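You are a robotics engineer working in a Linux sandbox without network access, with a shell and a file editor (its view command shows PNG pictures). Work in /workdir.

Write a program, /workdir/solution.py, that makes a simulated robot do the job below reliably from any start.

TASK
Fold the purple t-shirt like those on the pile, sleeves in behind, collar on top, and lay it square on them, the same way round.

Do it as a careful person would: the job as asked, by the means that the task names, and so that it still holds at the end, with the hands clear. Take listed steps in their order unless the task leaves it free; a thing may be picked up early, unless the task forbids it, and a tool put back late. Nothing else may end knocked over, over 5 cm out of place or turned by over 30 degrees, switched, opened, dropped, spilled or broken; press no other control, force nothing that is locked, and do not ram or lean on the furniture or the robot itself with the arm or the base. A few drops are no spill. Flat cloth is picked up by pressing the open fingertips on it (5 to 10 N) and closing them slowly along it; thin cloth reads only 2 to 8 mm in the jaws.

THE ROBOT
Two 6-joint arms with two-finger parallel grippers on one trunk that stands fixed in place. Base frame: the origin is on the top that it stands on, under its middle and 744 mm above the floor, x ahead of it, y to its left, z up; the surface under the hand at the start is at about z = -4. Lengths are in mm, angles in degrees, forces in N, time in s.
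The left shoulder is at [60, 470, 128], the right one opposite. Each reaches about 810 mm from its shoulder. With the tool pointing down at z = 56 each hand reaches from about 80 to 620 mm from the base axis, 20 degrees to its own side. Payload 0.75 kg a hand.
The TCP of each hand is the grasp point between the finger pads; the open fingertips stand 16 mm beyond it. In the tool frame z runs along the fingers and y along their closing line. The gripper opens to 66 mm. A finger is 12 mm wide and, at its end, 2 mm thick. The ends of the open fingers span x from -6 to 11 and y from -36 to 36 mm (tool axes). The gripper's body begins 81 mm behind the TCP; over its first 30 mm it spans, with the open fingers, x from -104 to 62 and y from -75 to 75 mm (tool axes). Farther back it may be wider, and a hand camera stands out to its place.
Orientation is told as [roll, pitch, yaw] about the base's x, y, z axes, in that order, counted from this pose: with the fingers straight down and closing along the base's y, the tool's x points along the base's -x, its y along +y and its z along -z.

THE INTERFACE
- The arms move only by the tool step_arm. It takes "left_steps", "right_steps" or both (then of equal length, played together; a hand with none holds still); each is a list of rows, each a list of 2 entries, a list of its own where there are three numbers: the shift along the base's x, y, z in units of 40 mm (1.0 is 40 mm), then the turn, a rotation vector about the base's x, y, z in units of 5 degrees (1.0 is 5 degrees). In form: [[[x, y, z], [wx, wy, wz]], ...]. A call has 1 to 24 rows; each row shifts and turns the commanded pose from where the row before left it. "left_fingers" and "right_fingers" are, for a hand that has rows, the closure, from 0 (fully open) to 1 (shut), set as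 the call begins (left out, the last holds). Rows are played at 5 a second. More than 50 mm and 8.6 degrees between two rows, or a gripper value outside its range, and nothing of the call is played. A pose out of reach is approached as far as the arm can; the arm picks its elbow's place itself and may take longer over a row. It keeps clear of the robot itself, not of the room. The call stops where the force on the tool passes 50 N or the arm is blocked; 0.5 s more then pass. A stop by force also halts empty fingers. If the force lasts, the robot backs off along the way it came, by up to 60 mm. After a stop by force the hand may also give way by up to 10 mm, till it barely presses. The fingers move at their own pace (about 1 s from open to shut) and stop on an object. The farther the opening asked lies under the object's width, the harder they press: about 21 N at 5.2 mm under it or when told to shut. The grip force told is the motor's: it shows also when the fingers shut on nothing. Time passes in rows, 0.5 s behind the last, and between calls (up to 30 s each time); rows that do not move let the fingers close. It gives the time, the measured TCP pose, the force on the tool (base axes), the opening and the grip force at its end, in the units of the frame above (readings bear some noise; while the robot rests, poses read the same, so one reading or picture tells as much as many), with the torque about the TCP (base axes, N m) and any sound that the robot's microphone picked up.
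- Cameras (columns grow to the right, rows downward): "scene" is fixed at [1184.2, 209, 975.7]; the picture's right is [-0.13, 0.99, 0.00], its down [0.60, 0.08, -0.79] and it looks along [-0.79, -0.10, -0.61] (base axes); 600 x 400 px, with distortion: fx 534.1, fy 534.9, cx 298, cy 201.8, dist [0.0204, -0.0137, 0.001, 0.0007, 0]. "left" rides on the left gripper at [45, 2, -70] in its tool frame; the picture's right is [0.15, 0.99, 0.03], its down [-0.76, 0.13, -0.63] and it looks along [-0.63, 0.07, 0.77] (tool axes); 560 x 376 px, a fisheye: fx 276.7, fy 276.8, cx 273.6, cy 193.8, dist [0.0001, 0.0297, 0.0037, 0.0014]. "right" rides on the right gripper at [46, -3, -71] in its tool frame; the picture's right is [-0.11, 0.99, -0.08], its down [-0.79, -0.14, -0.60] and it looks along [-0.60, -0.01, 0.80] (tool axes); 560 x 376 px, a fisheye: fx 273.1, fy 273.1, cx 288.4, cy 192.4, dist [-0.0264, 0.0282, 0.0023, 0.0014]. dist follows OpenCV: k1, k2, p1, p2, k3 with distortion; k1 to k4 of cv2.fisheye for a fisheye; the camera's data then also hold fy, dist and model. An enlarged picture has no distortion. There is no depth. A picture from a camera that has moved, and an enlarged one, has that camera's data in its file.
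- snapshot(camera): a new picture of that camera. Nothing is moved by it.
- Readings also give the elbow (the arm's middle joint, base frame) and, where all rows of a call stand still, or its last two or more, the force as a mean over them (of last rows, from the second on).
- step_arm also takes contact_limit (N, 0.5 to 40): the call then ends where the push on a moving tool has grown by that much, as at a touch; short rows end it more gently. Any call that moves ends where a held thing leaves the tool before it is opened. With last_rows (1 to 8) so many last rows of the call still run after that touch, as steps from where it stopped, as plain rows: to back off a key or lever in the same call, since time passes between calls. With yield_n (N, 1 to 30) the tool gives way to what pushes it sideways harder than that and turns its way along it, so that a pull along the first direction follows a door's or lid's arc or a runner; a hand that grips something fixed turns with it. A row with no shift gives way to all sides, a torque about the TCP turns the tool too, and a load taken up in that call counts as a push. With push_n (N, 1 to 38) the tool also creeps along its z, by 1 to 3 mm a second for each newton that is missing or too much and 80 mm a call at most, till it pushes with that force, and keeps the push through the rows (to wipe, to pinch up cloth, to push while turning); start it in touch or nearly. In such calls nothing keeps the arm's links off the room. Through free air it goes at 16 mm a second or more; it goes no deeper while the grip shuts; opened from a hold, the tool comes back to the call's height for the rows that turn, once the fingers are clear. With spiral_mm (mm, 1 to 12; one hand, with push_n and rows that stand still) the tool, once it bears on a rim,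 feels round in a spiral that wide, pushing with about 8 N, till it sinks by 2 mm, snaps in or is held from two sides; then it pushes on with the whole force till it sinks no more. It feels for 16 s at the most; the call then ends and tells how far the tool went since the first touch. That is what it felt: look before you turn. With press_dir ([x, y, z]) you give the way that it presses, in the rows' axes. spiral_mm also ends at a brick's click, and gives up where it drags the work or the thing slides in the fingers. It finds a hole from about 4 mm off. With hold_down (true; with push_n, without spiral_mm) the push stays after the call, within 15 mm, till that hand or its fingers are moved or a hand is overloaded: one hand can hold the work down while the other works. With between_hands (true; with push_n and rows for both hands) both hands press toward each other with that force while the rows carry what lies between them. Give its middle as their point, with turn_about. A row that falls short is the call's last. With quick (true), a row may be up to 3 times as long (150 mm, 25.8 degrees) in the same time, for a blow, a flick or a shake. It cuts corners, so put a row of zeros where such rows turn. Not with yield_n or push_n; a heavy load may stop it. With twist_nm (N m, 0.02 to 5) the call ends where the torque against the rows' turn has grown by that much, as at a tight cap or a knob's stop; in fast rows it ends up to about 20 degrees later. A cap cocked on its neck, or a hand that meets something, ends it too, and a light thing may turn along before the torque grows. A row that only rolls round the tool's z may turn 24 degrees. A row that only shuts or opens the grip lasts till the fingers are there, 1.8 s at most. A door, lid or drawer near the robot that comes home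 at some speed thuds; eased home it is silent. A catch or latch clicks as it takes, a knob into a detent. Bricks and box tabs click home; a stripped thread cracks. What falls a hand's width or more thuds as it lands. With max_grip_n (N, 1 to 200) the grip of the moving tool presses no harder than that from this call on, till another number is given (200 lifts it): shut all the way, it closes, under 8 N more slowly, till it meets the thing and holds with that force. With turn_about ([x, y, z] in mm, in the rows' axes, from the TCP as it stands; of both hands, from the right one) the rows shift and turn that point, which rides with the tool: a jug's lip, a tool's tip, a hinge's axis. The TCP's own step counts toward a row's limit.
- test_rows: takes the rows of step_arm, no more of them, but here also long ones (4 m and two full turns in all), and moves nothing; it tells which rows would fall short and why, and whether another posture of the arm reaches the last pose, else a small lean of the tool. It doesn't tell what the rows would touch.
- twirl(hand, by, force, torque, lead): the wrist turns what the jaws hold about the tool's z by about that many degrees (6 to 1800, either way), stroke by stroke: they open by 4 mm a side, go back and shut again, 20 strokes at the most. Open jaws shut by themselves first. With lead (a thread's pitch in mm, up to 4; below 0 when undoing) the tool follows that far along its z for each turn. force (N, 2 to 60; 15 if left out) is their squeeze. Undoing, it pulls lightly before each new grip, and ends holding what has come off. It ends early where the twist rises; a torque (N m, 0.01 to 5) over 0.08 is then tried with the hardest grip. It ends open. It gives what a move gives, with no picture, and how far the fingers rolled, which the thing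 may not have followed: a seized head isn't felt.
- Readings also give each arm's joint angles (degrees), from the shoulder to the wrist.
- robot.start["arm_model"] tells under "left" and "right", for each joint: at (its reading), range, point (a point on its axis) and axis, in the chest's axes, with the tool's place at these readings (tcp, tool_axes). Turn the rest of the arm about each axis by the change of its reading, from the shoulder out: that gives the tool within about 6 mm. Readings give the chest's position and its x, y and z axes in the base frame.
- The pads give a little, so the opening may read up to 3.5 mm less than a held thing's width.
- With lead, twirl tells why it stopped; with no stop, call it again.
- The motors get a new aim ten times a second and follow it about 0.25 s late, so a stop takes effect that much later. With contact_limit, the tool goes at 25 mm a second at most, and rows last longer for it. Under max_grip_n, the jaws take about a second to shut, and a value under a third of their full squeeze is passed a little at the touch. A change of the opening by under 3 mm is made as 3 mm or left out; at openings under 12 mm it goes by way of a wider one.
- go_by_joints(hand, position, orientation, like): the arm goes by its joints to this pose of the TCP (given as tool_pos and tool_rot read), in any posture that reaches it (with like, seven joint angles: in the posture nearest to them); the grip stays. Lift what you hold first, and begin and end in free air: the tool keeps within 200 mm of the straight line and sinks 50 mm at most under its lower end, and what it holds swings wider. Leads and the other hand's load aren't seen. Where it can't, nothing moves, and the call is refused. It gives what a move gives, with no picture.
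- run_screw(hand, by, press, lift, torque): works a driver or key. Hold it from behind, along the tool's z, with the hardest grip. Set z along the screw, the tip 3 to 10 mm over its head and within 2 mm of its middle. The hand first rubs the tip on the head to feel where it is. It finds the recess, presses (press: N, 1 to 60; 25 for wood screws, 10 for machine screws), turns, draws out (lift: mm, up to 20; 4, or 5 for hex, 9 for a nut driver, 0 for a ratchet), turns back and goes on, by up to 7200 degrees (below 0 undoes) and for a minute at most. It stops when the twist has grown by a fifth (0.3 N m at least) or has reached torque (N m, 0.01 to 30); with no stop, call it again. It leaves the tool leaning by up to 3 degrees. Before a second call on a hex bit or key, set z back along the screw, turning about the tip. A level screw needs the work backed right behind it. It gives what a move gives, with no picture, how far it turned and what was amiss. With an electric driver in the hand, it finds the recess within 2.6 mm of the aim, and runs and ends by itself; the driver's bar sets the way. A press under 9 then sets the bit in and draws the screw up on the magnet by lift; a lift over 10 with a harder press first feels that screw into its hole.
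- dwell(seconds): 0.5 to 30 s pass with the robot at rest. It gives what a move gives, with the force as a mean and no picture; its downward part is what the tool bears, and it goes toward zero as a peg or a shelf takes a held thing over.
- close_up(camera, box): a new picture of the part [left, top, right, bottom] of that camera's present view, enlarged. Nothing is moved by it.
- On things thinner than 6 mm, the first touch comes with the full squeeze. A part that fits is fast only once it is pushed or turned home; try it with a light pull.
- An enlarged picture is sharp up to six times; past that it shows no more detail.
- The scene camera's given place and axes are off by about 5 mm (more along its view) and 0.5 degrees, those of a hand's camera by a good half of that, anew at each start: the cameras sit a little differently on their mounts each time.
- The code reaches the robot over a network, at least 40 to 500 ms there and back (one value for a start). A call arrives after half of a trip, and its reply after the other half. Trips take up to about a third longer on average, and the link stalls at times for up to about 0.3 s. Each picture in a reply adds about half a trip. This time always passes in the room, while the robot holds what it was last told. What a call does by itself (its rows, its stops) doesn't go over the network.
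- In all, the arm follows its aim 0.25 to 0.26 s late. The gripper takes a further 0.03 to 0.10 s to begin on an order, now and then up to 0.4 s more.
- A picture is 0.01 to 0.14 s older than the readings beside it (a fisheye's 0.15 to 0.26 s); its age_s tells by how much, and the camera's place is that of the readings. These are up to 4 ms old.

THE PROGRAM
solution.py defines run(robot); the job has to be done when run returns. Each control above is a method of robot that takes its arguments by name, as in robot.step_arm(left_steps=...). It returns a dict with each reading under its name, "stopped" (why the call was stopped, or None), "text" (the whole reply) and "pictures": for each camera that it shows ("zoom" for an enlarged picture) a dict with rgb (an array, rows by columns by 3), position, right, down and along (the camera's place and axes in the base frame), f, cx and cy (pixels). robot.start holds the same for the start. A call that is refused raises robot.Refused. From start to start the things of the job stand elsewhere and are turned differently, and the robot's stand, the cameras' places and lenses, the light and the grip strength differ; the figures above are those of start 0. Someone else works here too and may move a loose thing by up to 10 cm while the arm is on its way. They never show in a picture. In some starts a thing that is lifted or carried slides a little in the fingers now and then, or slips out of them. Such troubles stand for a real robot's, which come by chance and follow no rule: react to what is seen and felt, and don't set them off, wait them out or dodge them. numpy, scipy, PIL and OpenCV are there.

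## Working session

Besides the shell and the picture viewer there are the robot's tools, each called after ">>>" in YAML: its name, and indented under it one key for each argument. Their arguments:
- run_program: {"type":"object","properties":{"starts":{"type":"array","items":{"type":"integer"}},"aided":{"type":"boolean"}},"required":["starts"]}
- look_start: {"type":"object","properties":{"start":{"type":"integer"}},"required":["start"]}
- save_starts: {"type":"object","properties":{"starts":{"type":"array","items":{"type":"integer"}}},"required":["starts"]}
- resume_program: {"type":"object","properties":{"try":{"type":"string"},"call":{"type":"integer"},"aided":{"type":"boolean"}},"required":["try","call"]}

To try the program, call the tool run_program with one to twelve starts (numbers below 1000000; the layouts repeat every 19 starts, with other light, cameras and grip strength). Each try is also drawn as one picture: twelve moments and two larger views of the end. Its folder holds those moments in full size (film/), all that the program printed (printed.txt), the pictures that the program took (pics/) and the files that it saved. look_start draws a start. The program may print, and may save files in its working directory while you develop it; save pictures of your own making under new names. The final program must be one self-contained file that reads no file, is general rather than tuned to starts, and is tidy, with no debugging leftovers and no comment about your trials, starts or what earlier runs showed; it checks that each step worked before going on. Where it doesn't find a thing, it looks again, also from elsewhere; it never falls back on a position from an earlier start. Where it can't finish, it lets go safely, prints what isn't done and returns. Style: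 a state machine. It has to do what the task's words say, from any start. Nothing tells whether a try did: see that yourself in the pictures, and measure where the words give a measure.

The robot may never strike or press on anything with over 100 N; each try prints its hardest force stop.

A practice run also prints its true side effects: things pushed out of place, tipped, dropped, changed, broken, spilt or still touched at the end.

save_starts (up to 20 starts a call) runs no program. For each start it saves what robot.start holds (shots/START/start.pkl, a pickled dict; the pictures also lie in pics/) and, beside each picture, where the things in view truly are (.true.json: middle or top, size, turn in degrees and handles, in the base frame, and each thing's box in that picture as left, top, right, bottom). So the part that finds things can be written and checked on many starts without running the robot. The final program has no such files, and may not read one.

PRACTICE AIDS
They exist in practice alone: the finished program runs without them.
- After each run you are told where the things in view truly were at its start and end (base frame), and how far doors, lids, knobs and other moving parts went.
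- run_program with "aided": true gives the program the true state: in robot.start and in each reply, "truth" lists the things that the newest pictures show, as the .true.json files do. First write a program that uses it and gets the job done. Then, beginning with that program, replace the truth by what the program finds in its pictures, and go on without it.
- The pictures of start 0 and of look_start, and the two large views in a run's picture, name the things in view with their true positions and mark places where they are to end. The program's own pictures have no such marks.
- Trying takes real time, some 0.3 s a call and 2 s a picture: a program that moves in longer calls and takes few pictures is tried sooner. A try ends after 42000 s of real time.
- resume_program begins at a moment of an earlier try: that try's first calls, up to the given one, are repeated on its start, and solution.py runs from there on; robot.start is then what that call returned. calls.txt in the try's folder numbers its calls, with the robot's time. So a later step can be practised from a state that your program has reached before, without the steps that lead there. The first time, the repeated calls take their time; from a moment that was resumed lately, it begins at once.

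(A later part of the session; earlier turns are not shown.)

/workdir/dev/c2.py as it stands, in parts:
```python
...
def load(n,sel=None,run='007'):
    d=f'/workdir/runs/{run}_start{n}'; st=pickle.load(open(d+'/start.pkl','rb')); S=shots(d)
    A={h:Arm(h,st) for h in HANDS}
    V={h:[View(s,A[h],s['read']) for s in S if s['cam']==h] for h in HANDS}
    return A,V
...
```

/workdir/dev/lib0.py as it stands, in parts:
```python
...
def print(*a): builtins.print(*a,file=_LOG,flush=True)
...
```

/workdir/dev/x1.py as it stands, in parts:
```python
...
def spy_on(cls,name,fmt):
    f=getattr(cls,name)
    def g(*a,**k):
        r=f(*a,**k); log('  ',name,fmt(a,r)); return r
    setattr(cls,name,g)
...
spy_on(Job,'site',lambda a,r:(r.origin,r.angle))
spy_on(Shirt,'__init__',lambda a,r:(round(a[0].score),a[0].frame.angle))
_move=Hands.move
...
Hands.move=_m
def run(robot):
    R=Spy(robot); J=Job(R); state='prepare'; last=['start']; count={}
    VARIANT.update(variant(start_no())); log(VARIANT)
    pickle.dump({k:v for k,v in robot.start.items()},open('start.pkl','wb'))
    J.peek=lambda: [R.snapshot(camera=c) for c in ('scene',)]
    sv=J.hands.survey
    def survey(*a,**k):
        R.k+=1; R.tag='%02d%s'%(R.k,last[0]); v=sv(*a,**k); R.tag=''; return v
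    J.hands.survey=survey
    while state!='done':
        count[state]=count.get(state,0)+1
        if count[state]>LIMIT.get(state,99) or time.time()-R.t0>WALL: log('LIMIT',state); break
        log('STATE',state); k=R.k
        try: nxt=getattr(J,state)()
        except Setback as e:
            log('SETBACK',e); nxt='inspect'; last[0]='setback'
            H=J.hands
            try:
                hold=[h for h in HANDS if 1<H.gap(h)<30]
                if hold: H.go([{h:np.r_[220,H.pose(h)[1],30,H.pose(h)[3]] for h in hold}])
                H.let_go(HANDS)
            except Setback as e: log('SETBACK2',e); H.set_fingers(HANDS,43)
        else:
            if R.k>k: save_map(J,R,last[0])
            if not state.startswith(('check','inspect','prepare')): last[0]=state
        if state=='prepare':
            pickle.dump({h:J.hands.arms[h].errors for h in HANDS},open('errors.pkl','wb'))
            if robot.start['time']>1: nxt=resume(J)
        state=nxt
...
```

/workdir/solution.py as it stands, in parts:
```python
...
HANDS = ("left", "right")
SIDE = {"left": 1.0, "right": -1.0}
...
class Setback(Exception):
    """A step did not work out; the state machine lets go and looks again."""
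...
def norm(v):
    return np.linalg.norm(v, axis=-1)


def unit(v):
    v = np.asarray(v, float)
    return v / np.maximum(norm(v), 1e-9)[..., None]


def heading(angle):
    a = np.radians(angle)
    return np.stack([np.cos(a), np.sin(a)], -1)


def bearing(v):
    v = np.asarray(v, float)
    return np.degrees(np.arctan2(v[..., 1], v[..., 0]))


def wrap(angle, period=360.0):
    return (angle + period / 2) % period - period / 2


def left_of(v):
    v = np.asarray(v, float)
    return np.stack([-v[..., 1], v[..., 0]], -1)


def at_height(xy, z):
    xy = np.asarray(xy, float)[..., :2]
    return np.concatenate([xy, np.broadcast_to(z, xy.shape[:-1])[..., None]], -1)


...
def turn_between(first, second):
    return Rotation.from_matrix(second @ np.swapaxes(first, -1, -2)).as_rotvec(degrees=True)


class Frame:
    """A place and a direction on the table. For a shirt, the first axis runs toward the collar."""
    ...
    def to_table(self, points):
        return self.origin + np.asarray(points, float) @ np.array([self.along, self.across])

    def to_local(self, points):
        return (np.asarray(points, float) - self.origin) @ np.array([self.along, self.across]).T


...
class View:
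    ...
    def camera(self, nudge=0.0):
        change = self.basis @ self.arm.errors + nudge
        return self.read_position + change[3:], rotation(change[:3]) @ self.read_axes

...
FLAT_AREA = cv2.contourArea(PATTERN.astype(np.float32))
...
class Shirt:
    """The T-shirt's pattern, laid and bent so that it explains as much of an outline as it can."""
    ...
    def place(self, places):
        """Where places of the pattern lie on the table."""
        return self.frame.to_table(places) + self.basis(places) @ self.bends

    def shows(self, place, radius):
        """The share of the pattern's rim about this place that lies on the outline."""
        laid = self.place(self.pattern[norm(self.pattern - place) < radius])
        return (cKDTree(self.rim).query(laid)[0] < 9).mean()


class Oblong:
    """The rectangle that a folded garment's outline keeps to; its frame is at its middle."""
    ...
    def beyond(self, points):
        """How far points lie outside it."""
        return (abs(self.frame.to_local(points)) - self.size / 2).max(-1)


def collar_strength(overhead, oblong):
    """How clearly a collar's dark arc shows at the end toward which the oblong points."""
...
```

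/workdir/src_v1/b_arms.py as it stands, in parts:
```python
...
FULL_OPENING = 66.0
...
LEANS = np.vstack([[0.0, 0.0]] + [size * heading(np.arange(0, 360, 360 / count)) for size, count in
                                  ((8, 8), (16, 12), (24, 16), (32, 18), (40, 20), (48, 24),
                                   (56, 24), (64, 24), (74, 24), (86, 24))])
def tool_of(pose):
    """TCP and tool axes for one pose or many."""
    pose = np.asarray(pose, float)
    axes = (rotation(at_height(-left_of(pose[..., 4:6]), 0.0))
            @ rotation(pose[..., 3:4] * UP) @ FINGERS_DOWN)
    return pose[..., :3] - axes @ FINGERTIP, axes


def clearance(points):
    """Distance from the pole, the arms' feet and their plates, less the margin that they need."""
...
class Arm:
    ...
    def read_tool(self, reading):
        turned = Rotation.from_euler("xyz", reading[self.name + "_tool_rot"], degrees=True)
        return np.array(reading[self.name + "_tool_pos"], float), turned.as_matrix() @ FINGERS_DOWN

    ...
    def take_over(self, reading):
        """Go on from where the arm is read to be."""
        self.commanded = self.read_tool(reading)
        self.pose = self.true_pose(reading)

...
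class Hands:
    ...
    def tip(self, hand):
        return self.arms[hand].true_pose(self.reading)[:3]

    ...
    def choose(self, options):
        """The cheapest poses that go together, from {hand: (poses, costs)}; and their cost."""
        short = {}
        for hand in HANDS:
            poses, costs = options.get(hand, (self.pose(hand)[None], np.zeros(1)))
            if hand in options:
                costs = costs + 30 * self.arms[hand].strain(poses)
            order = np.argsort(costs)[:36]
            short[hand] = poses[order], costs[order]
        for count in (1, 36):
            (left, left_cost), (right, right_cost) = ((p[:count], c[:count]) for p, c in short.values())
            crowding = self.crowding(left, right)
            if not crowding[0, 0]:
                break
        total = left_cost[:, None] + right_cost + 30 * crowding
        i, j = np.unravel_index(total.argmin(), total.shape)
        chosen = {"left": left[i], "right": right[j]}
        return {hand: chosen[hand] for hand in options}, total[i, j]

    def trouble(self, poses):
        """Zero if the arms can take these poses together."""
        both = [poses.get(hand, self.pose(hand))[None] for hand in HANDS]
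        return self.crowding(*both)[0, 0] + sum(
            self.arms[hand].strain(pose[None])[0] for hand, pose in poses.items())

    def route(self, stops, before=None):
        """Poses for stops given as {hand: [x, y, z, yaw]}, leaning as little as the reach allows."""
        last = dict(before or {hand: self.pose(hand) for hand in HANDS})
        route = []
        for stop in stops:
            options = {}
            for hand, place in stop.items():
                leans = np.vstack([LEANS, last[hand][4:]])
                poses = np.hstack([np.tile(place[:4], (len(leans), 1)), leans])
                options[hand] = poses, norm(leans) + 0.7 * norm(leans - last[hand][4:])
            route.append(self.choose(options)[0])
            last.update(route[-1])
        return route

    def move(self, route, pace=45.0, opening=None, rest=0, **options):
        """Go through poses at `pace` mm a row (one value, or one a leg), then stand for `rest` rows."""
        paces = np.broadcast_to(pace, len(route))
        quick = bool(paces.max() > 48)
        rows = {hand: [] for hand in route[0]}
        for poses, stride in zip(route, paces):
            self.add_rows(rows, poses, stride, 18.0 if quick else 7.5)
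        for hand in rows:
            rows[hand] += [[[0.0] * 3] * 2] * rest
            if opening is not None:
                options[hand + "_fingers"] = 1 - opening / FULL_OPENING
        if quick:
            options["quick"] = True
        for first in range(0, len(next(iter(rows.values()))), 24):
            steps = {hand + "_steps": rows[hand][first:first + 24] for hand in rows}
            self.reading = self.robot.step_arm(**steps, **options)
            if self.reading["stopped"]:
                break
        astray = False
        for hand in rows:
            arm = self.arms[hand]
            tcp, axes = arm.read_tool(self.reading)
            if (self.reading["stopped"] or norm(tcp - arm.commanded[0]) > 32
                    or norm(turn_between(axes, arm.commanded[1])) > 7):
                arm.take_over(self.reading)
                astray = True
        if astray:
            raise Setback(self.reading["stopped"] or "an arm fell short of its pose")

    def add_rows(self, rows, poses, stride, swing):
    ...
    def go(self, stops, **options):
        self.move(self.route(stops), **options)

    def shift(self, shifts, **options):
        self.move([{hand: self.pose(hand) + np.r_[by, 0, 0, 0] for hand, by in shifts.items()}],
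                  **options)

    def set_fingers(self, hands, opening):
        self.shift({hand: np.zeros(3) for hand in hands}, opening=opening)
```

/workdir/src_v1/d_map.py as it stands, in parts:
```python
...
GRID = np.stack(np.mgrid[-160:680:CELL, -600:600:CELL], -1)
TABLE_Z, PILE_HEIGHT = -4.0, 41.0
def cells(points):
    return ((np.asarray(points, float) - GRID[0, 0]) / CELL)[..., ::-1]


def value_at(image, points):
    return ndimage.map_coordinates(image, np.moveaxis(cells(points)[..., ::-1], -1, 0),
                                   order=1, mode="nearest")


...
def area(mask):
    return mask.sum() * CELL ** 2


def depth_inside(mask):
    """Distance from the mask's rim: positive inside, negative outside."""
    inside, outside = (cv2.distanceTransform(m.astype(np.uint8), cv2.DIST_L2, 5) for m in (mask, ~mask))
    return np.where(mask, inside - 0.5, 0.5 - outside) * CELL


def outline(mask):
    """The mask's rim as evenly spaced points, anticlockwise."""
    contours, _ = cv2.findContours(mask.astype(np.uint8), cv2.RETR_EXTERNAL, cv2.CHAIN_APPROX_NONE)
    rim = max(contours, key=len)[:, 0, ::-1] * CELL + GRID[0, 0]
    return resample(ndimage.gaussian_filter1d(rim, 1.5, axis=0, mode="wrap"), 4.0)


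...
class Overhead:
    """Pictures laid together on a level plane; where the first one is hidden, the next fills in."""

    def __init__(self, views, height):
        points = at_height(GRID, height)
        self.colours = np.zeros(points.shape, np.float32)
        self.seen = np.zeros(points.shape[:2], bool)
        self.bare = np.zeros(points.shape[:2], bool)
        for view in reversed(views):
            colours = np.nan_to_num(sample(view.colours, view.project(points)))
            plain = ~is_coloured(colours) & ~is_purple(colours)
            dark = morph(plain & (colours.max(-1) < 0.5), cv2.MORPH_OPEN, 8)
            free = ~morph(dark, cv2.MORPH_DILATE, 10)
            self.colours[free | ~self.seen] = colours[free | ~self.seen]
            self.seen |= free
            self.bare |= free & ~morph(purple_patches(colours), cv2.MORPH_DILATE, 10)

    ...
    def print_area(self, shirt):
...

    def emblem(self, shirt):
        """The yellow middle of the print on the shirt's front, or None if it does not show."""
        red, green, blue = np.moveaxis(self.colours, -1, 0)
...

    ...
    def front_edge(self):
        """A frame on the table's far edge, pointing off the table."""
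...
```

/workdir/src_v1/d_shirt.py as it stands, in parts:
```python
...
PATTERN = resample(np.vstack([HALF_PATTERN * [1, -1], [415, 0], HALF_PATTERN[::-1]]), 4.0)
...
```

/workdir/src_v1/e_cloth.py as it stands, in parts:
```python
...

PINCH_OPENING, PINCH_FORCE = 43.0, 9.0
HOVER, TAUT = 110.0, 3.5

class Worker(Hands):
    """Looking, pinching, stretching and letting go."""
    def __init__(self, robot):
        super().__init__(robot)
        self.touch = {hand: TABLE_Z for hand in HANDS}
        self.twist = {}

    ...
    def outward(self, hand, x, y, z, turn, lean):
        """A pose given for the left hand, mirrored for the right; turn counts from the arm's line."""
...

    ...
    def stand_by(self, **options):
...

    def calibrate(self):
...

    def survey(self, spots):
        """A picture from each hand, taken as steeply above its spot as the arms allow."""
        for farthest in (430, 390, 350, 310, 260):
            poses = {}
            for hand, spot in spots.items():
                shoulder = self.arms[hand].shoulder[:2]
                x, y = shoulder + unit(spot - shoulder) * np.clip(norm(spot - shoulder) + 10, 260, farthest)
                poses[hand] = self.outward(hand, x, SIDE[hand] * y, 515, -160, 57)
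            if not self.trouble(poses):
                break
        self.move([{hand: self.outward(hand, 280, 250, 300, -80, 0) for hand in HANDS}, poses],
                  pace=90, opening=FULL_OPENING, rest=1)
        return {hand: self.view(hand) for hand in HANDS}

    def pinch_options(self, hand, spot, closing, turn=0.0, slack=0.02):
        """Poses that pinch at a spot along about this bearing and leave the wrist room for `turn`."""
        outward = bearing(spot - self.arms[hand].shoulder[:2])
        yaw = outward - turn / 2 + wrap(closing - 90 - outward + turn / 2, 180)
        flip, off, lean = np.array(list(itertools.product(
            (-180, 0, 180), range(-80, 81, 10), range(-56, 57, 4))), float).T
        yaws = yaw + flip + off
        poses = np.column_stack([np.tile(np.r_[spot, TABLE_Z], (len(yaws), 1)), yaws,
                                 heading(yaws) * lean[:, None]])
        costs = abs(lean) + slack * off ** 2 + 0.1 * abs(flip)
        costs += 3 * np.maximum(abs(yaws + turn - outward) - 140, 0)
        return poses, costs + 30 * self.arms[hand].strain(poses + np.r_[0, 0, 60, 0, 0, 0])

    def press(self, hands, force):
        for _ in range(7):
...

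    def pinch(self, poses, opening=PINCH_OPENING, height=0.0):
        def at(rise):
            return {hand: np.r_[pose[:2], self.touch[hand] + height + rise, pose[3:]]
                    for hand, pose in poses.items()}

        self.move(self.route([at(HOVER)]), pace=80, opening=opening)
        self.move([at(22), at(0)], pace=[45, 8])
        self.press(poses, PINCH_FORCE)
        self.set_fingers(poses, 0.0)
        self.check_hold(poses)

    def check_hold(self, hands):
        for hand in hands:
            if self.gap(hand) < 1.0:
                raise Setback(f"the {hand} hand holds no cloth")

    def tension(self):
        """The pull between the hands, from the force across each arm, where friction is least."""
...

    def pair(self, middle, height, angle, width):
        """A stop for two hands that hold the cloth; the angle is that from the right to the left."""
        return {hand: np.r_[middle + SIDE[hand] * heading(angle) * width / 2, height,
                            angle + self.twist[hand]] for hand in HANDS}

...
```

View /workdir/m.png

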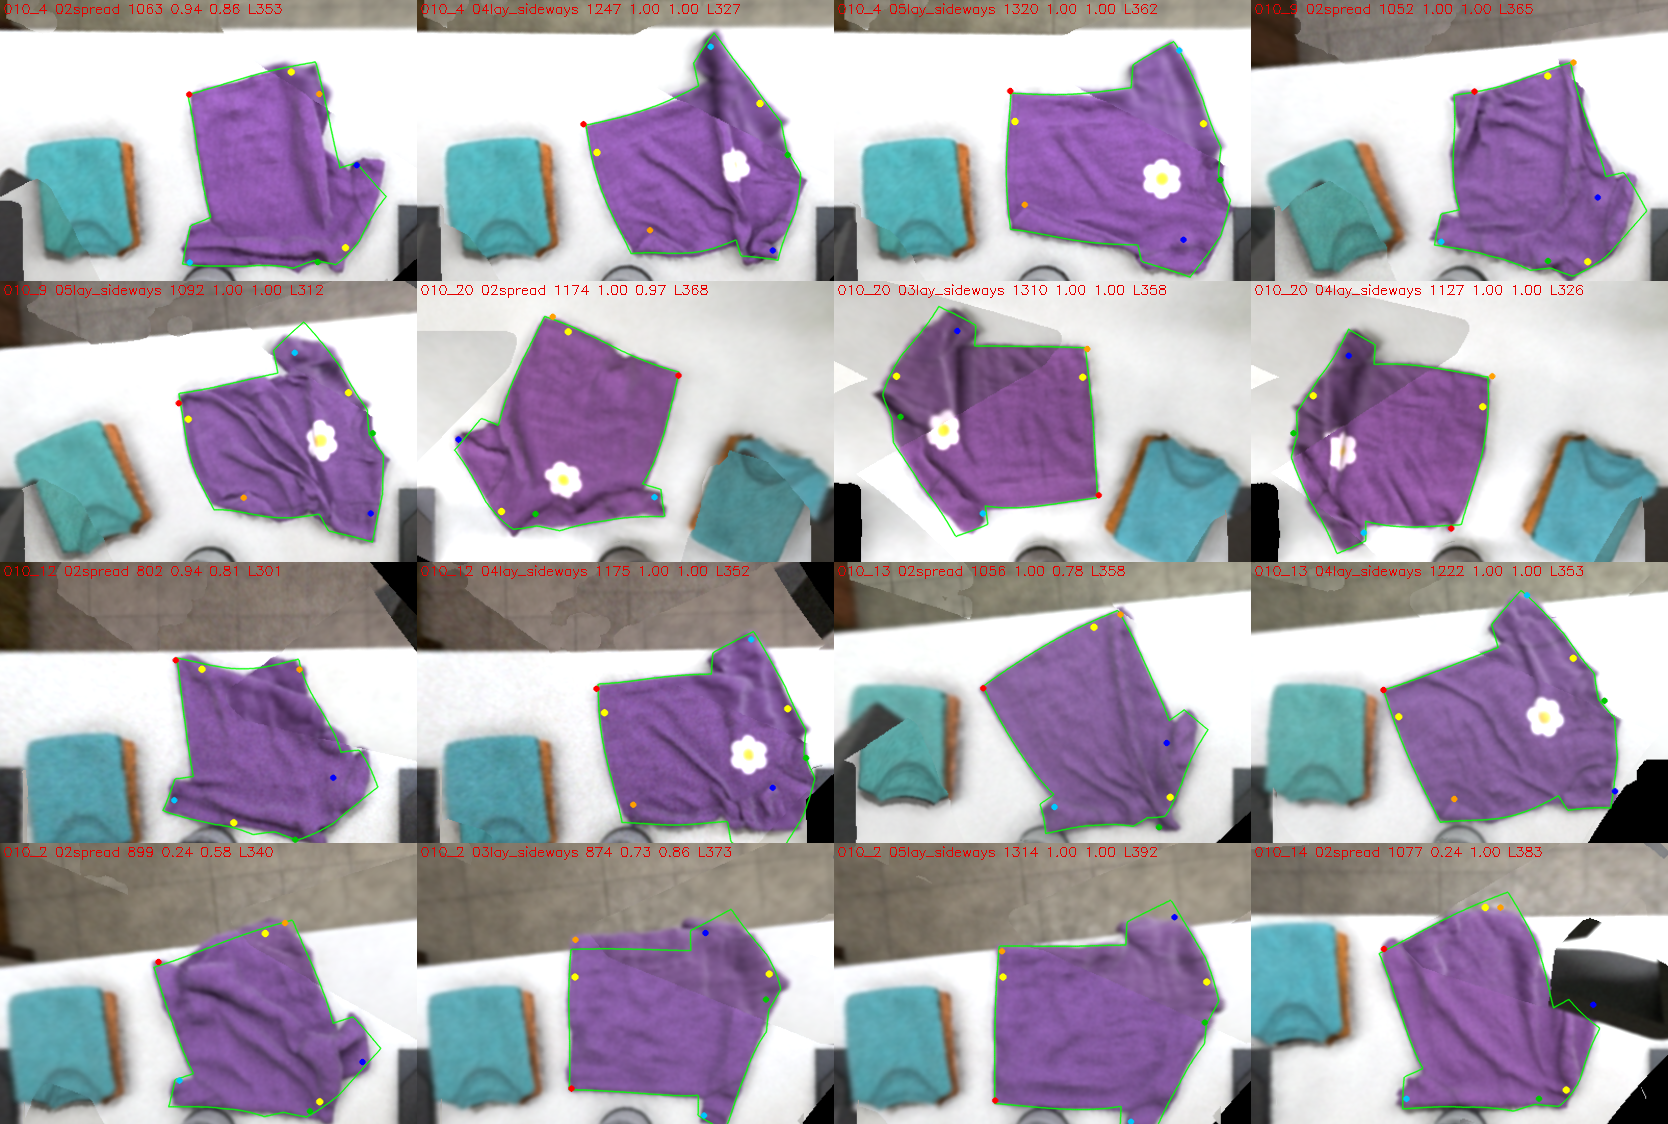

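```bash
cd /workdir && python - <<'E'
import re
def sub(f,a,b):
    s=open(f).read(); assert s.count(a)==1,(f,a,s.count(a)); open(f,'w').write(s.replace(a,b))
f='src/b_arms.py'
sub(f,'''        """Poses for stops given as {hand: [x, y, z, yaw]}, leaning as little as the reach allows."""
        last = dict(before or {hand: self.pose(hand) for hand in HANDS})''','''        """Poses for stops given as {hand: pose}, leaning otherwise only where the arms have to."""
        last = {hand: self.pose(hand) for hand in HANDS}''')
sub(f,'def route(self, stops, before=None):','def route(self, stops):')
sub(f,'''                leans = np.vstack([LEANS, last[hand][4:]])''','''                leans = np.vstack([LEANS, last[hand][4:], place[4:]])''')
sub(f,'''poses, norm(leans) + 0.7 *''','''poses, norm(leans - place[4:]) + 0.7 *''')
sub(f,'''        astray = False
        for hand in rows:
            arm = self.arms[hand]
            tcp, axes = arm.read_tool(self.reading)
            if (self.reading["stopped"] or norm(tcp - arm.commanded[0]) > 32
                    or norm(turn_between(axes, arm.commanded[1])) > 7):
                arm.take_over(self.reading)
                astray = True
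        if astray:
            raise Setback(self.reading["stopped"] or "an arm fell short of its pose")
''','''        stopped = self.reading["stopped"]
        if not stopped and any(map(self.astray, rows)):
            self.reading = self.robot.dwell(seconds=0.5)
        short = [hand for hand in rows if stopped or self.astray(hand)]
        for hand in short:
            self.arms[hand].take_over(self.reading)
        if short:
            raise Setback(stopped or "an arm fell short of its pose")

    def astray(self, hand):
        arm = self.arms[hand]
        tcp, axes = arm.read_tool(self.reading)
        return norm(tcp - arm.commanded[0]) > 32 or norm(turn_between(axes, arm.commanded[1])) > 7
''')
f='src/d_map.py'
sub(f,'''"""Pictures laid together on a level plane; where the first one is hidden, the next fills in."""''','''"""Pictures laid together on a level plane: each place from the nearest camera that sees it."""''')
sub(f,'''        for view in reversed(views):
''','''        nearest = np.full(points.shape[:2], np.inf)
        for view in views:
''')
sub(f,'''            self.colours[free | ~self.seen] = colours[free | ~self.seen]
''','''            distance = np.where(free, norm(GRID - view.camera()[0][:2]), 1e6)
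            better = distance < nearest - 20
            self.colours[better], nearest[better] = colours[better], distance[better]
''')
f='src/e_cloth.py'
s=open(f).read()
a=s.index('    def survey(self, spots):'); b=s.index('    def pinch_options')
s=s[:a]+'''    def survey(self, spots):
        """Pictures from high above each hand's spot: with open fingers, then past the shut ones."""
        for farthest in (430, 390, 350, 310, 260):
            poses = {}
            for hand, spot in spots.items():
                way = spot - self.arms[hand].shoulder[:2]
                x, y = spot - way + unit(way) * np.clip(norm(way), 260, farthest)
                poses[hand] = self.outward(hand, x, SIDE[hand] * y, 505, -160, 53)
            if not self.trouble(poses):
                break
        route = [poses]
        if min(self.pose(hand)[2] for hand in HANDS) < 500:
            route.insert(0, {hand: self.outward(hand, 280, 250, 300, -80, 0) for hand in HANDS})
        self.move(route, pace=90, opening=FULL_OPENING, rest=1)
        views = [self.view(hand) for hand in HANDS]
        self.set_fingers(HANDS, 13.0)
        return views + [self.view(hand) for hand in HANDS]

'''+s[b:]
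a=s.index('    def pinch(self, poses'); b=s.index('    def check_hold')
s=s[:a]+'''    def pinch(self, poses, opening=PINCH_OPENING, height=0.0):
        def at(rise, apart=0.0):
            return {hand: pose + np.r_[0, SIDE[hand] * apart, height + rise, 0, 0, 0]
                    for hand, pose in poses.items()}

        self.move(self.route([at(HOVER + 80, 50.0 * (len(poses) - 1)), at(HOVER)]), pace=80, opening=opening)
        self.move([at(22), at(0)], pace=[45, 8])
        self.press(poses, PINCH_FORCE)
        for grip in GRIPS:
            self.set_fingers(poses, 0.0, max_grip_n=grip)
            if min(self.reading[hand + "_grasp_force"] for hand in poses) > 10:
                break
        self.check_hold(poses)

'''+s[b:]
a=s.index('    def pair(self, middle')
s=s[:a]+'''    def pair(self, middle, height, angle, width, lean=(0, 0)):
        """A stop for the hands that hold the cloth; the angle is that from the right to the left."""
        return {hand: np.r_[middle + SIDE[hand] * heading(angle) * width / 2, height, angle + twist, lean]
                for hand, twist in self.twist.items()}

    def note_hold(self, hands, angle):
        self.twist = {hand: self.pose(hand)[3] - angle for hand in hands}

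    def lift_pair(self, middle, height, angle):
        """Raise what both hands hold and turn it to this angle; gives the hands' distance."""
        left, right = (self.pose(hand)[:2] for hand in HANDS)
        width, first = norm(left - right), angle + wrap(bearing(left - right) - angle)
        self.note_hold(HANDS, first)
        start = (left + right) / 2
        self.go([self.pair(start + (middle - start) * min(1, 1.5 * part), 100 + (height - 100) * part,
                           first + (angle - first) * part, width - 10) for part in np.linspace(0, 1, 5)],
                pace=[25, 45, 45, 45, 45])
        self.check_hold(HANDS)
        return width - 10

    def stretch(self, middle, height, angle, width, widest):
        """Part the hands till the cloth between them is taut; gives their distance then."""
        slack, step = 2.5, 24
        while width < widest:
            width = min(width + step, widest)
            self.go([self.pair(middle, height, angle, width)])
            pull = self.tension()
            if pull > slack + TAUT:
                break
            slack, step = min(slack + 0.3, pull), 12 if pull > slack + TAUT / 2 else 24
        self.check_hold(HANDS)
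        return norm(self.tip("left") - self.tip("right"))

    def let_go(self, hands, opening=RELEASE_OPENING):
        self.set_fingers(hands, opening)
        back = {hand: self.pose(hand) + np.r_[-45 * tool_of(self.pose(hand))[1][:, 2], 0, 0, 0] for hand in hands}
        self.go([back, {hand: pose + [0, 0, 70, 0, 0, 0] for hand, pose in back.items()}], pace=[20, 45])


'''
s=s.replace('''PINCH_OPENING, PINCH_FORCE = 43.0, 9.0
''','''PINCH_OPENING, RELEASE_OPENING, PINCH_FORCE, GRIPS = 43.0, 30.0, 9.0, (17.0, 14.0)
''').replace('''        self.touch = {hand: TABLE_Z for hand in HANDS}
''','')
open(f,'w').write(s)
sub('src/b_arms.py','''    def set_fingers(self, hands, opening):
        self.shift({hand: np.zeros(3) for hand in hands}, opening=opening)''','''    def set_fingers(self, hands, opening, **options):
        self.shift({hand: np.zeros(3) for hand in hands}, opening=opening, **options)''')
E
cat > src/f_job.py <<'E'
# ----------------------------------------------------------------- the job

def nearest_on(mask, point):
    points = GRID[mask]
    if not len(points):
        raise Setback("no place to pinch the shirt")
    return points[norm(points - point).argmin()]


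class Job:
    """The states of the job. Each one acts or looks, and names the state that follows."""

    def __init__(self, robot):
        self.hands = Worker(robot)

    # ---- seeing

    def prepare(self):
        views = self.hands.calibrate()
        self.edge = Overhead(views, TABLE_Z).front_edge()
        self.pile = Oblong(Overhead(views, TABLE_Z + PILE_HEIGHT - 7).pile(self.edge))
        self.pile_hand, self.free_hand = HANDS if self.pile.frame.origin[1] > 0 else HANDS[::-1]
        self.find_pile()
        return "inspect"

    def survey(self, **spots):
        return self.hands.survey({hand: spots.get(hand, np.array([215, SIDE[hand] * 165])) for hand in HANDS})

    def look(self, height=4.0):
        self.overhead = Overhead(self.survey(), TABLE_Z + height)
        self.mask = self.overhead.shirt()
        self.emblem = self.overhead.emblem(self.mask)
        self.face_up = self.overhead.print_area(self.mask) > 250

    def find_pile(self):
        views = self.survey(**{self.pile_hand: self.pile.frame.origin})
        overhead = Overhead([view for view in views if view.arm.name == self.pile_hand], TABLE_Z + PILE_HEIGHT - 7)
        mask = overhead.pile(self.edge)
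        pile = Oblong(mask)
        self.pile = max(pile, Oblong(mask, pile.frame.angle + 180),
                        key=lambda oblong: collar_strength(overhead, oblong))
        self.size = self.pile.size + [13, 7]

    def pinchable(self, inset):
        return ((depth_inside(self.mask) > inset) & (self.edge.to_local(GRID)[..., 0] < -22)
                & (clearance(at_height(GRID, 10.0)) > 25) & (self.pile.beyond(GRID) > 35))

    # ---- planning

    def site(self, length, depth, ahead=115):
        """Where to lay a cloth: a frame at the middle of its near edge, pointing away from the robot."""
        plan = np.stack(np.meshgrid(np.linspace(0, depth, 9), np.linspace(-0.5, 0.5, 11) * length), -1)
        best = np.inf, None
        for x, y, angle in itertools.product(range(75, 220, 10), range(-180, 181, 10), range(-15, 16, 5)):
            frame = Frame([x, y], angle)
            points = frame.to_table(plan)
            cost = (10 * max(0, 42 - self.pile.beyond(points).min())
                    + 10 * max(0, 78 - norm(points).min())
                    + 5 * max(0, 15 - clearance(at_height(points[[0, -1], 0], 10.0)).min())
                    + np.clip(self.edge.to_local(points[:, -1])[:, 0] + 10, 0, None).mean()
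                    + 0.3 * abs(y) + 0.3 * abs(x - ahead) + 1.5 * abs(angle))
            if cost < best[0]:
                best = cost, frame
        return best[1]

    def pair_poses(self, spots, angle, closings=None, slack=0.02):
        """Poses for two pinches whose line is to be turned to this angle, and their cost."""
        line = bearing(spots["left"] - spots["right"])
        turn = wrap(angle - line)
        poses, cost = self.hands.choose({hand: self.hands.pinch_options(
            hand, spots[hand], closings[hand] if closings else line + 90, turn, slack) for hand in HANDS})
        return poses, cost + 0.2 * abs(turn) + 4 * max(0, abs(turn) - 120)

    def hang_up(self, poses, site, height, widest):
        """Pinch, lift and stretch the shirt; gives the hands' distance."""
        hands, angle = self.hands, site.angle + 90
        hands.stand_by()
        hands.pinch(poses)
        station = np.array([320, site.origin[1] / 2])
        width = hands.stretch(station, height, angle, hands.lift_pair(station, height, angle), widest)
        self.peek()
        return width

    def lay_out(self, poses, site, drop, widest):
        """Hang the shirt up and draw it onto the table toward the robot."""
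        hands = self.hands
        width = self.hang_up(poses, site, drop + 45, widest)
        far = min(self.edge.origin[0] + 110, 585) - site.origin[0] - 200 * abs(site.along[1])
        path = [(far, drop + 10, 0), (max(far - 0.9 * drop - 20, 40), 50, VARIANT["lean"]), (0, TABLE_Z + 8, VARIANT["lean"])]
        hands.go([hands.pair(site.to_table([ahead, 0]) * [1, 1 - 0.3 * z / drop], z, site.angle + 90, width,
                             lean * site.along) for ahead, z, lean in path], pace=[45, 35, 22])
        hands.let_go(HANDS)

    # ---- opening the shirt out

    def inspect(self):
        self.look()
        if area(self.mask) < 0.5 * FLAT_AREA:
            return "spread"
        self.shirt = shirt = Shirt(self.mask, self.emblem, self.edge)
        if shirt.score < 550:
            return "spread"
        self.far = np.sign(shirt.frame.across[0])
        length = norm(shirt.place([410, 89 * self.far]) - shirt.place([0, 89 * self.far]))
        if self.emblem is not None and shirt.score > 1000 and length > 360 and abs(shirt.frame.along[1]) > 0.8:
            return "fold_sides"
        return "lay_sideways"

    def spread(self):
        rim, middle = outline(self.mask), GRID[self.mask].mean(0)
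        apart = norm(rim[:, None] - rim)
        ends = sorted(rim[list(np.unravel_index(apart.argmax(), apart.shape))], key=lambda end: -end[1])
        pinchable = self.pinchable(9 if apart.max() > 240 else 22)
        spots = {hand: nearest_on(pinchable, end + 18 * unit(middle - end)) for hand, end in zip(HANDS, ends)}
        site = self.site(400, 440)
        poses, _ = self.pair_poses(spots, site.angle + 90,
                                   {hand: bearing(middle - spots[hand]) + 90 for hand in HANDS})
        self.lay_out(poses, site, 440, 480)
        return "inspect"

    def lay_sideways(self):
        shirt, site, pinchable = self.shirt, self.site(410, 380), self.pinchable(11)
        plans = []
        for side, (hem_hand, top_hand) in itertools.product((1, -1), (HANDS, HANDS[::-1])):
            places = np.array([[13, 138 * side], [378, 138 * side]])
            wanted = shirt.place(places)
            found = np.array([nearest_on(pinchable, point) for point in wanted])
            poses, cost = self.pair_poses({hem_hand: found[0], top_hand: found[1]}, site.angle + 90)
            turned_over = side == SIDE[hem_hand]
            cost += (2 * norm(found - wanted).sum() + 150 * (1 - shirt.shows(places[0], 70))
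                     + 100 * (1 - shirt.shows(places[1], 70)) + 100 * (turned_over == self.face_up))
            plans.append((cost, poses))
        self.lay_out(min(plans, key=lambda plan: plan[0])[1], site, 365, 420)
        return "inspect"

    # ---- folding

    def fold_sides(self):
        hands, site, pinchable = self.hands, self.site(430, 210, 160), self.pinchable(13)
        half = self.size[1] / 2
        corner, inward = self.shirt.place([[12, 150 * self.far], [12, 60 * self.far]])
        hem = corner + (152 - half) * unit(inward - corner)
        chest = self.emblem + self.far * half * left_of(unit(self.shirt.place([305, half * self.far]) - hem))
        line = hem + np.arange(300, 450)[:, None] * unit(chest - hem)
        top = line[np.argmax(value_at(depth_inside(self.mask), line) < 13)]
        ends = sorted((nearest_on(pinchable, point) for point in (hem, top)), key=lambda end: -end[1])
        poses, _ = self.pair_poses(dict(zip(HANDS, ends)), site.angle + 90, slack=0.1)
        width = self.hang_up(poses, site, 350, 410)
        hands.go([hands.pair(site.to_table([ahead, 0]), TABLE_Z + z, site.angle + 90, width, -lean * site.along)
                  for ahead, z, lean in VARIANT["path"][:3]], pace=[45, 25, 25])
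        self.peek()
        hands.go([hands.pair(site.to_table([ahead, 0]), TABLE_Z + z, site.angle + 90, width, -lean * site.along)
                  for ahead, z, lean in VARIANT["path"][3:]], pace=20)
        hands.let_go(HANDS)
        return "check_strip"

    def check_strip(self):
        self.look(8.0)
        self.strip = Oblong(self.mask, self.shirt.frame.angle)
        return "halve"

    def drape(self, angle, width, target, top):
        """Lay the hanging halves down, with the crease at the target, which points to the collar."""
        hands, drop = self.hands, self.size[0] - 14
        hands.go([hands.pair(target.to_table([drop + 30, 0]), TABLE_Z + PILE_HEIGHT + drop + 25, angle, width)],
                 pace=35, rest=2)
        self.peek()
        path = ((drop + 12, drop, 0), (0.5 * drop, 0.6 * drop, 15), (50, 55, 35), (14, 14, 35))
        hands.go([hands.pair(target.to_table([ahead, 0]), top + z, angle, width, lean * target.along)
                  for ahead, z, lean in path], pace=20)
        hands.check_hold(hands.twist)
        hands.let_go(list(hands.twist))

    def raise_crease(self, crease, angle, width):
        """Peel the pinched crease up toward the collar, till the shirt hangs free."""
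        hands, drop = self.hands, self.size[0] - 14
        hands.go([hands.pair(crease.to_table([ahead, 0]), TABLE_Z + z, angle, width)
                  for ahead, z in ((15, 70), (70, 160), (130, drop + PILE_HEIGHT + 25))], pace=25)
        hands.check_hold(hands.twist)

    def halve(self):
        hands, strip = self.hands, self.strip.frame
        collar = strip.to_local(self.strip.rim)[:, 0].max()
        crease = Frame(strip.to_table([collar - self.size[0] - 8, 0]), strip.angle)
        width = self.strip.size[1] - 2 * VARIANT["edge"]
        way = np.sign(self.pile.frame.along[0])
        site = self.site(200, 225, 125)
        target = Frame(site.to_table([110 - way * 110, 0]), bearing(way * site.along))
        if VARIANT["direct"]:
            target = Frame(self.pile.frame.to_table([-self.pile.size[0] / 2, 0]), self.pile.frame.angle)
        angle = target.angle + 90 * way
        poses, _ = self.pair_poses({hand: crease.to_table([0, way * SIDE[hand] * width / 2]) for hand in HANDS},
                                   angle, slack=0.1)
        hands.stand_by()
        hands.pinch(poses)
        first = angle + wrap(strip.angle - target.angle)
        hands.note_hold(HANDS, first)
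        self.raise_crease(crease, first, width)
        middle = sum(hands.pose(hand)[:2] for hand in HANDS) / 2
        goal = np.array([250, 0.5 * target.origin[1]])
        hands.go([hands.pair(middle + part * (goal - middle), hands.pose("left")[2], first + part * (angle - first), width)
                  for part in (0.25, 0.5, 0.75, 1.0)], pace=35)
        self.drape(angle, width, target, TABLE_Z + PILE_HEIGHT * VARIANT["direct"])
        return "check_stack" if VARIANT["direct"] else "check_packet"

    def check_packet(self):
        self.look(14.0)
        self.packet = Oblong(self.mask, self.pile.frame.angle)
        return "stack"

    def stack(self):
        hands, hand, pile, packet = self.hands, self.pile_hand, self.pile.frame, self.packet.frame
        inset = VARIANT["inset"]
        crease = Frame(packet.to_table([inset - self.packet.size[0] / 2, 0]), packet.angle)
        turn = wrap(pile.angle - packet.angle)
        hands.stand_by()
        poses, _ = hands.choose({hand: hands.pinch_options(hand, crease.origin, packet.angle, turn, 0.3)})
        hands.pinch(poses, 2 * inset + 26, 2)
        hands.note_hold([hand], 0)
        self.raise_crease(crease, 0, 0)
        self.drape(turn, 0, Frame(pile.to_table([-self.pile.size[0] / 2, 0]), pile.angle), TABLE_Z + PILE_HEIGHT)
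        return "check_stack"

    def check_stack(self):
        views = self.survey(**{self.pile_hand: self.pile.frame.origin})
        self.overhead = Overhead(views, TABLE_Z + PILE_HEIGHT + 10)
        self.mask = self.overhead.shirt()
        return "done"


E
python - <<'E'
s=open('/workdir/dev/x1.py').read()
s=s.replace("H.go([{h:np.r_[220,H.pose(h)[1],30,H.pose(h)[3]] for h in hold}])","H.go([{h:np.r_[250,y*SIDE[J.free_hand]+(SIDE[h]*100 if len(hold)>1 else 0),z,H.pose(h)[3],0,0] for h in hold} for y,z in (((0,420),(280,20)) if hold==[J.free_hand] else ((170,420),(-20,20)))])")
s=s.replace("spy_on(Shirt,","spy_on(Oblong,'__init__',lambda a,r:(a[0].size,a[0].frame.origin,round(a[0].frame.angle),'beyond %.0f'%a[0].beyond(a[0].rim).max()))\nspy_on(Shirt,")
s=s.replace("if R.k>k: save_map","if R.k>k and state!='prepare': save_map")
s=s.replace("J.peek=lambda: [R.snapshot(camera=c) for c in ('scene',)]","J.peek=lambda: R.close_up(camera='scene',box=scene_box(robot))")
s=s.replace("def run(robot):","""def scene_box(robot):
    p=robot.start['pictures']['scene']; d=np.array([230,0,170.])-p['position']; z=d@p['along']
    u,v=p['cx']+p['f']*(d@p['right'])/z,p['cy']+p['f']*(d@p['down'])/z; w=min(299,p['f']*430/z); h=w*2/3
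    u=np.clip(u,w,600-w); v=np.clip(v,h,400-h); return [int(u-w),int(v-h),int(u+w),int(v+h)]
def run(robot):""")
open('/workdir/dev/x1.py','w').write(s)
E
cat > dev/e9.py <<'E'
VARIANT={}
STARTS=[0,4,6,18,9,2,20,8,12,14,13,3]
LIMIT={'spread':2,'lay_sideways':3,'fold_sides':2}; WALL=2000
PATHS=[[(190,320,0),(80,235,0),(0,180,0),(20,135,0),(95,55,30),(165,12,35)],
       [(190,320,0),(80,235,0),(0,180,0),(60,120,10),(115,60,30),(165,12,35)]]
def variant(n):
    i=STARTS.index(n)
    return dict(lean=[0,35][i//2%2],path=PATHS[i%2],edge=[20,30][i//3%2],direct=n in(4,18,2,3),inset=[10,18][i%2])
E
cat src/*.py dev/dbg.py dev/x1.py dev/e9.py > solution.py; ls dev; grep -n "close_up" -r dev/e*.py dev/x0.py dev/lib*.py | head -3
```

```text
c2.py
c3.py
c4.py
cal1.py
dbg.py
e1.py
e2.py
e3.py
e4.py
e5.py
e6.py
e7.py
e8.py
e9.py
f1.py
f2.py
f3.py
geo.py
grips.py
lib0.py
lib1.py
load.py
maps.py
mont.py
tab.py
ten.py
v1.py
v2.py
v3.py
x0.py
x1.py
dev/lib0.py:57:        r=s.robot.close_up(camera=cam,box=box) if box else s.robot.snapshot(camera=cam)
```

```bash
cd /workdir && ls shots shots/0 shots/0/* | head -50; python - <<'E'
import json,glob
f=sorted(glob.glob('/workdir/shots/0/**/*scene*.true.json',recursive=True))[0]; print(open(f).read()[:1200])
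E
```

```text
shots/0/start.pkl

shots:
0
1
10
1000
11
12
13
14
15
16
17
18
19
2
20
21
24
3
4
5
54321
6
7
777777
8
9
999998

shots/0:
pics
start.pkl

shots/0/pics:
000_left.json
000_left.png
000_left.true.json
000_right.json
000_right.png
000_right.true.json
000_scene.json
000_scene.png
000_scene.true.json
{"time_s": 0.0, "things": [{"name": "purple t-shirt", "centre": [264.0, -166.0, 21.0], "corners": [[367.0, -222.0, 1.0], [341.0, -100.0, 27.0], [184.0, -58.0, 3.0], [211.0, -267.0, 3.0]], "top_z": 69.0, "own_corners": [[248.0, -156.0, -3.0], [271.0, -219.0, -3.0], [286.0, -258.0, 1.0], [213.0, -81.0, -4.0]], "lies_open": 0.24, "neck": [243.0, -279.0, -3.0], "box": [140, 246, 247, 307]}, {"name": "folded t-shirt", "centre": [264.0, 314.0, 27.0], "size": [189.0, 229.0, 21.0], "yaw": 81.0, "tilt": 0, "foot_top_z": [16.0, 37.0], "box": [347, 256, 431, 333]}, {"name": "folded t-shirt", "centre": [255.0, 316.0, 6.0], "size": [189.0, 229.0, 21.0], "yaw": 78.0, "tilt": 0, "foot_top_z": [-7.0, 18.0], "box": [342, 264, 415, 337]}]}
```

```bash
cd /workdir && cat > dev/dry.py <<'E'
"""Kinematic dry run over all layouts with a scripted cloth."""
import sys,json,glob,pickle,time,inspect
exec(''.join(open(f).read() for f in sorted(glob.glob('/workdir/src/*.py'))))
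np.set_printoptions(suppress=True,precision=0,linewidth=200)
exec(open('/workdir/dev/'+sys.argv[1]+'.py').read())
class Fake:
    class Refused(Exception): pass
    def __init__(s,st): s.start=st; s.r={k:v for k,v in st.items() if k!='pictures'}; s.r['stopped']=None; s.t=0
    def dwell(s,seconds): return dict(s.r)
    def step_arm(s,**k):
        for h in HANDS:
            if h+'_steps' not in k: continue
            rows=np.array(k[h+'_steps']); lim=3 if k.get('quick') else 1
            assert len(rows)<=24 and norm(rows[:,0]).max()*40<=50*lim and norm(rows[:,1]).max()*5<=8.6*lim,(norm(rows[:,0]).max()*40,norm(rows[:,1]).max()*5)
            Rm=Rotation.from_euler('xyz',s.r[h+'_tool_rot'],degrees=True)
            for r in rows: Rm=Rotation.from_rotvec(r[1]*5,degrees=True)*Rm
            s.r[h+'_tool_rot']=Rm.as_euler('xyz',degrees=True); s.r[h+'_tool_pos']=s.r[h+'_tool_pos']+rows[:,0].sum(0)*40
            s.r[h+'_wrist_force']=[0,0,9]; s.r[h+'_grasp_force']=17
            if h+'_fingers' in k: s.r[h+'_finger_gap']=max(3.5,66*(1-k[h+'_fingers']))
        s.t+=.2*len(rows)+.65
        return dict(s.r)
def poly(P):
    m=np.zeros(GRID.shape[:2],np.uint8); cv2.fillPoly(m,[cells(P).round().astype(np.int32)],1); return m>0
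def rect(F,l,w): return poly(F.to_table(np.array([[-1,-1],[1,-1],[1,1],[-1,1]])*[l/2,w/2]))
EDGE={2:410,8:385,12:380,14:415,17:430,1:640,5:640,6:520,7:640}
PILE={8:([123,239],107)}
for n in map(int,sys.argv[2:] or range(19)):
    st=pickle.load(open(f'/workdir/shots/{n}/start.pkl','rb')); T=[t for f in glob.glob(f'/workdir/shots/{n}/pics/*.true.json') for t in json.load(open(f))['things']]
    piles=sorted([t for t in T if t['name']=='folded t-shirt'],key=lambda t:-t['centre'][2])
    c,yaw=(piles[0]['centre'],piles[0]['yaw']) if piles else PILE[n]
    R=Fake(st); J=Job(R); H=J.hands; VARIANT.update(variant(n if n in STARTS else STARTS[0])); J.peek=lambda:0; H.view=lambda h:None
    J.edge=Frame([EDGE.get(n,480),0],0); F=Frame(c,yaw+90); J.pile=Oblong(rect(Frame(F.to_table([-6,0]),F.angle),208,173),F.angle); J.size=J.pile.size+[13,7]
    J.pile_hand,J.free_hand=HANDS if c[1]>0 else HANDS[::-1]; out=[]
    def mv(route,f=H.move,**k):
        last={h:H.pose(h) for h in route[0]}; tr=[]
        for p in route:
            tr+=[max(round(float(H.trouble({h:last[h]+a*(p[h]-last[h]) for h in p}))) for a in(.33,.66)),round(float(H.trouble(p)))]; last=p
        who='<'.join(x.function for x in inspect.stack(0)[1:5] if x.function not in('go','shift','<module>'))
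        if max(tr)>8 and 'set_fingers' not in who: out.append('   %s %s %s'%(who,tr,route[int(np.argmax(tr))//2]))
        return f(route,**k)
    H.move=mv
    def look(height=0): J.survey()
    J.look=look; J.find_pile=lambda:J.survey(**{J.pile_hand:J.pile.frame.origin}); J.find_pile()
    exec(open('/workdir/dev/dry_seq.py').read())
    print(n,'t=%.0f'%R.t,*out,sep='\n' if out else ' ')
E
cat > dev/dry_seq.py <<'E'
S=J.site(410,380); way=(-1)**n
F=Frame(S.to_table([138,-way*195]),S.angle+90*way); J.mask=poly(F.to_table(PATTERN)); J.emblem=F.to_table([305,0]); J.face_up=True
assert J.inspect()=='fold_sides'
J.lay_sideways(); J.look(); J.fold_sides()
S=J.site(430,210,160); J.mask=rect(Frame(S.to_table([90,0]),S.angle+90),420,180); J.check_strip()
if J.halve()=='check_packet':
    S=J.site(200,225,125); J.mask=rect(Frame(S.to_table([110,0]),S.angle),215,180); J.check_packet(); J.stack()
E
cd dev && time python dry.py e9 2>&1 | cut -c1-230
```

```text
0 t=106
1 t=105
2
t=80
   pinch<halve [13, 23, 23, 23] {'left': array([ 306., -108.,   18.,  -30.,   17.,  -10.]), 'right': array([ 186., -108.,   18.,   -0.,   28.,   -0.])}
   raise_crease<halve [14, 0, 0, 0, 0, 0] {'left': array([306., -93.,  66., -30.,  -0., -16.]), 'right': array([186., -93.,  66.,  -0.,  28.,  -0.])}
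3
t=81
   lay_out<lay_sideways [0, 0, 0, 0, 9, 0] {'left': array([ 111.,   97.,    4., -100.,   25.,  -21.]), 'right': array([  39., -316.,    4.,   80.,   34.,   -6.])}
4 t=81
5 t=105
6 t=105
7 t=104
8
t=105
   pinch<halve [9, 12, 12, 12] {'left': array([ 324., -119.,   18.,  -40.,   18.,  -15.]), 'right': array([ 184., -119.,   18.,   -0.,   28.,   -0.])}
   raise_crease<halve [9, 0, 0, 0, 0, 0] {'left': array([ 324., -104.,   66.,  -40.,    9.,  -22.]), 'right': array([ 184., -104.,   66.,   -0.,   28.,   -0.])}
9 t=104
10 t=107
11 t=104
12
t=105
   pinch<halve [4, 9, 9, 9] {'left': array([ 312., -142.,   18.,  -55.,   25.,  -36.]), 'right': array([ 173., -130.,   18.,   -5.,   28.,   -2.])}
   raise_crease<halve [12, 0, 0, 0, 0, 0] {'left': array([ 314., -128.,   66.,  -55.,   -0.,  -24.]), 'right': array([ 175., -115.,   66.,   -5.,   24.,    0.])}
13 t=105
14 t=105
15 t=104
16 t=106
17 t=104
18
t=81
   lay_out<lay_sideways [0, 0, 0, 0, 9, 0] {'left': array([ 111.,   97.,    4., -100.,   25.,  -21.]), 'right': array([  39., -316.,    4.,   80.,   34.,   -6.])}
real	0m55.360s
user	0m54.835s
sys	0m0.675s
```

```bash
cd /workdir && sed -i 's/order = np.argsort(costs)\[:36\]/order = np.argsort(costs)[:130]/; s/for count in (1, 36):/for count in (1, 30, 130):/; s/            if not crowding\[0, 0\]:/            if not crowding.min():/' src/b_arms.py && cd dev && time python dry.py e9 2 8 12 5 2>&1 | cut -c1-230; cd ..; cat src/*.py dev/dbg.py dev/x1.py dev/e9.py > solution.py; sed -n 55,62p dev/lib0.py
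```

```text
2 t=80
8 t=104
12 t=104
5 t=105
        return s.r
    def shot(s,cam,box=None,tag=''):
        r=s.robot.close_up(camera=cam,box=box) if box else s.robot.snapshot(camera=cam)
        pic=dict(r['pictures']['zoom' if box else cam]); pic['cam']=cam; pic['tag']=tag; pic['truth']=r.get('truth')
        pic['read']={k:v for k,v in s.r.items() if k not in('pictures','text','truth')}
        s.shots.append(pic); pickle.dump(s.shots,open('shots.pkl','wb'))
        return pic
import builtins
real	0m13.378s
user	0m12.640s
sys	0m0.938s
```

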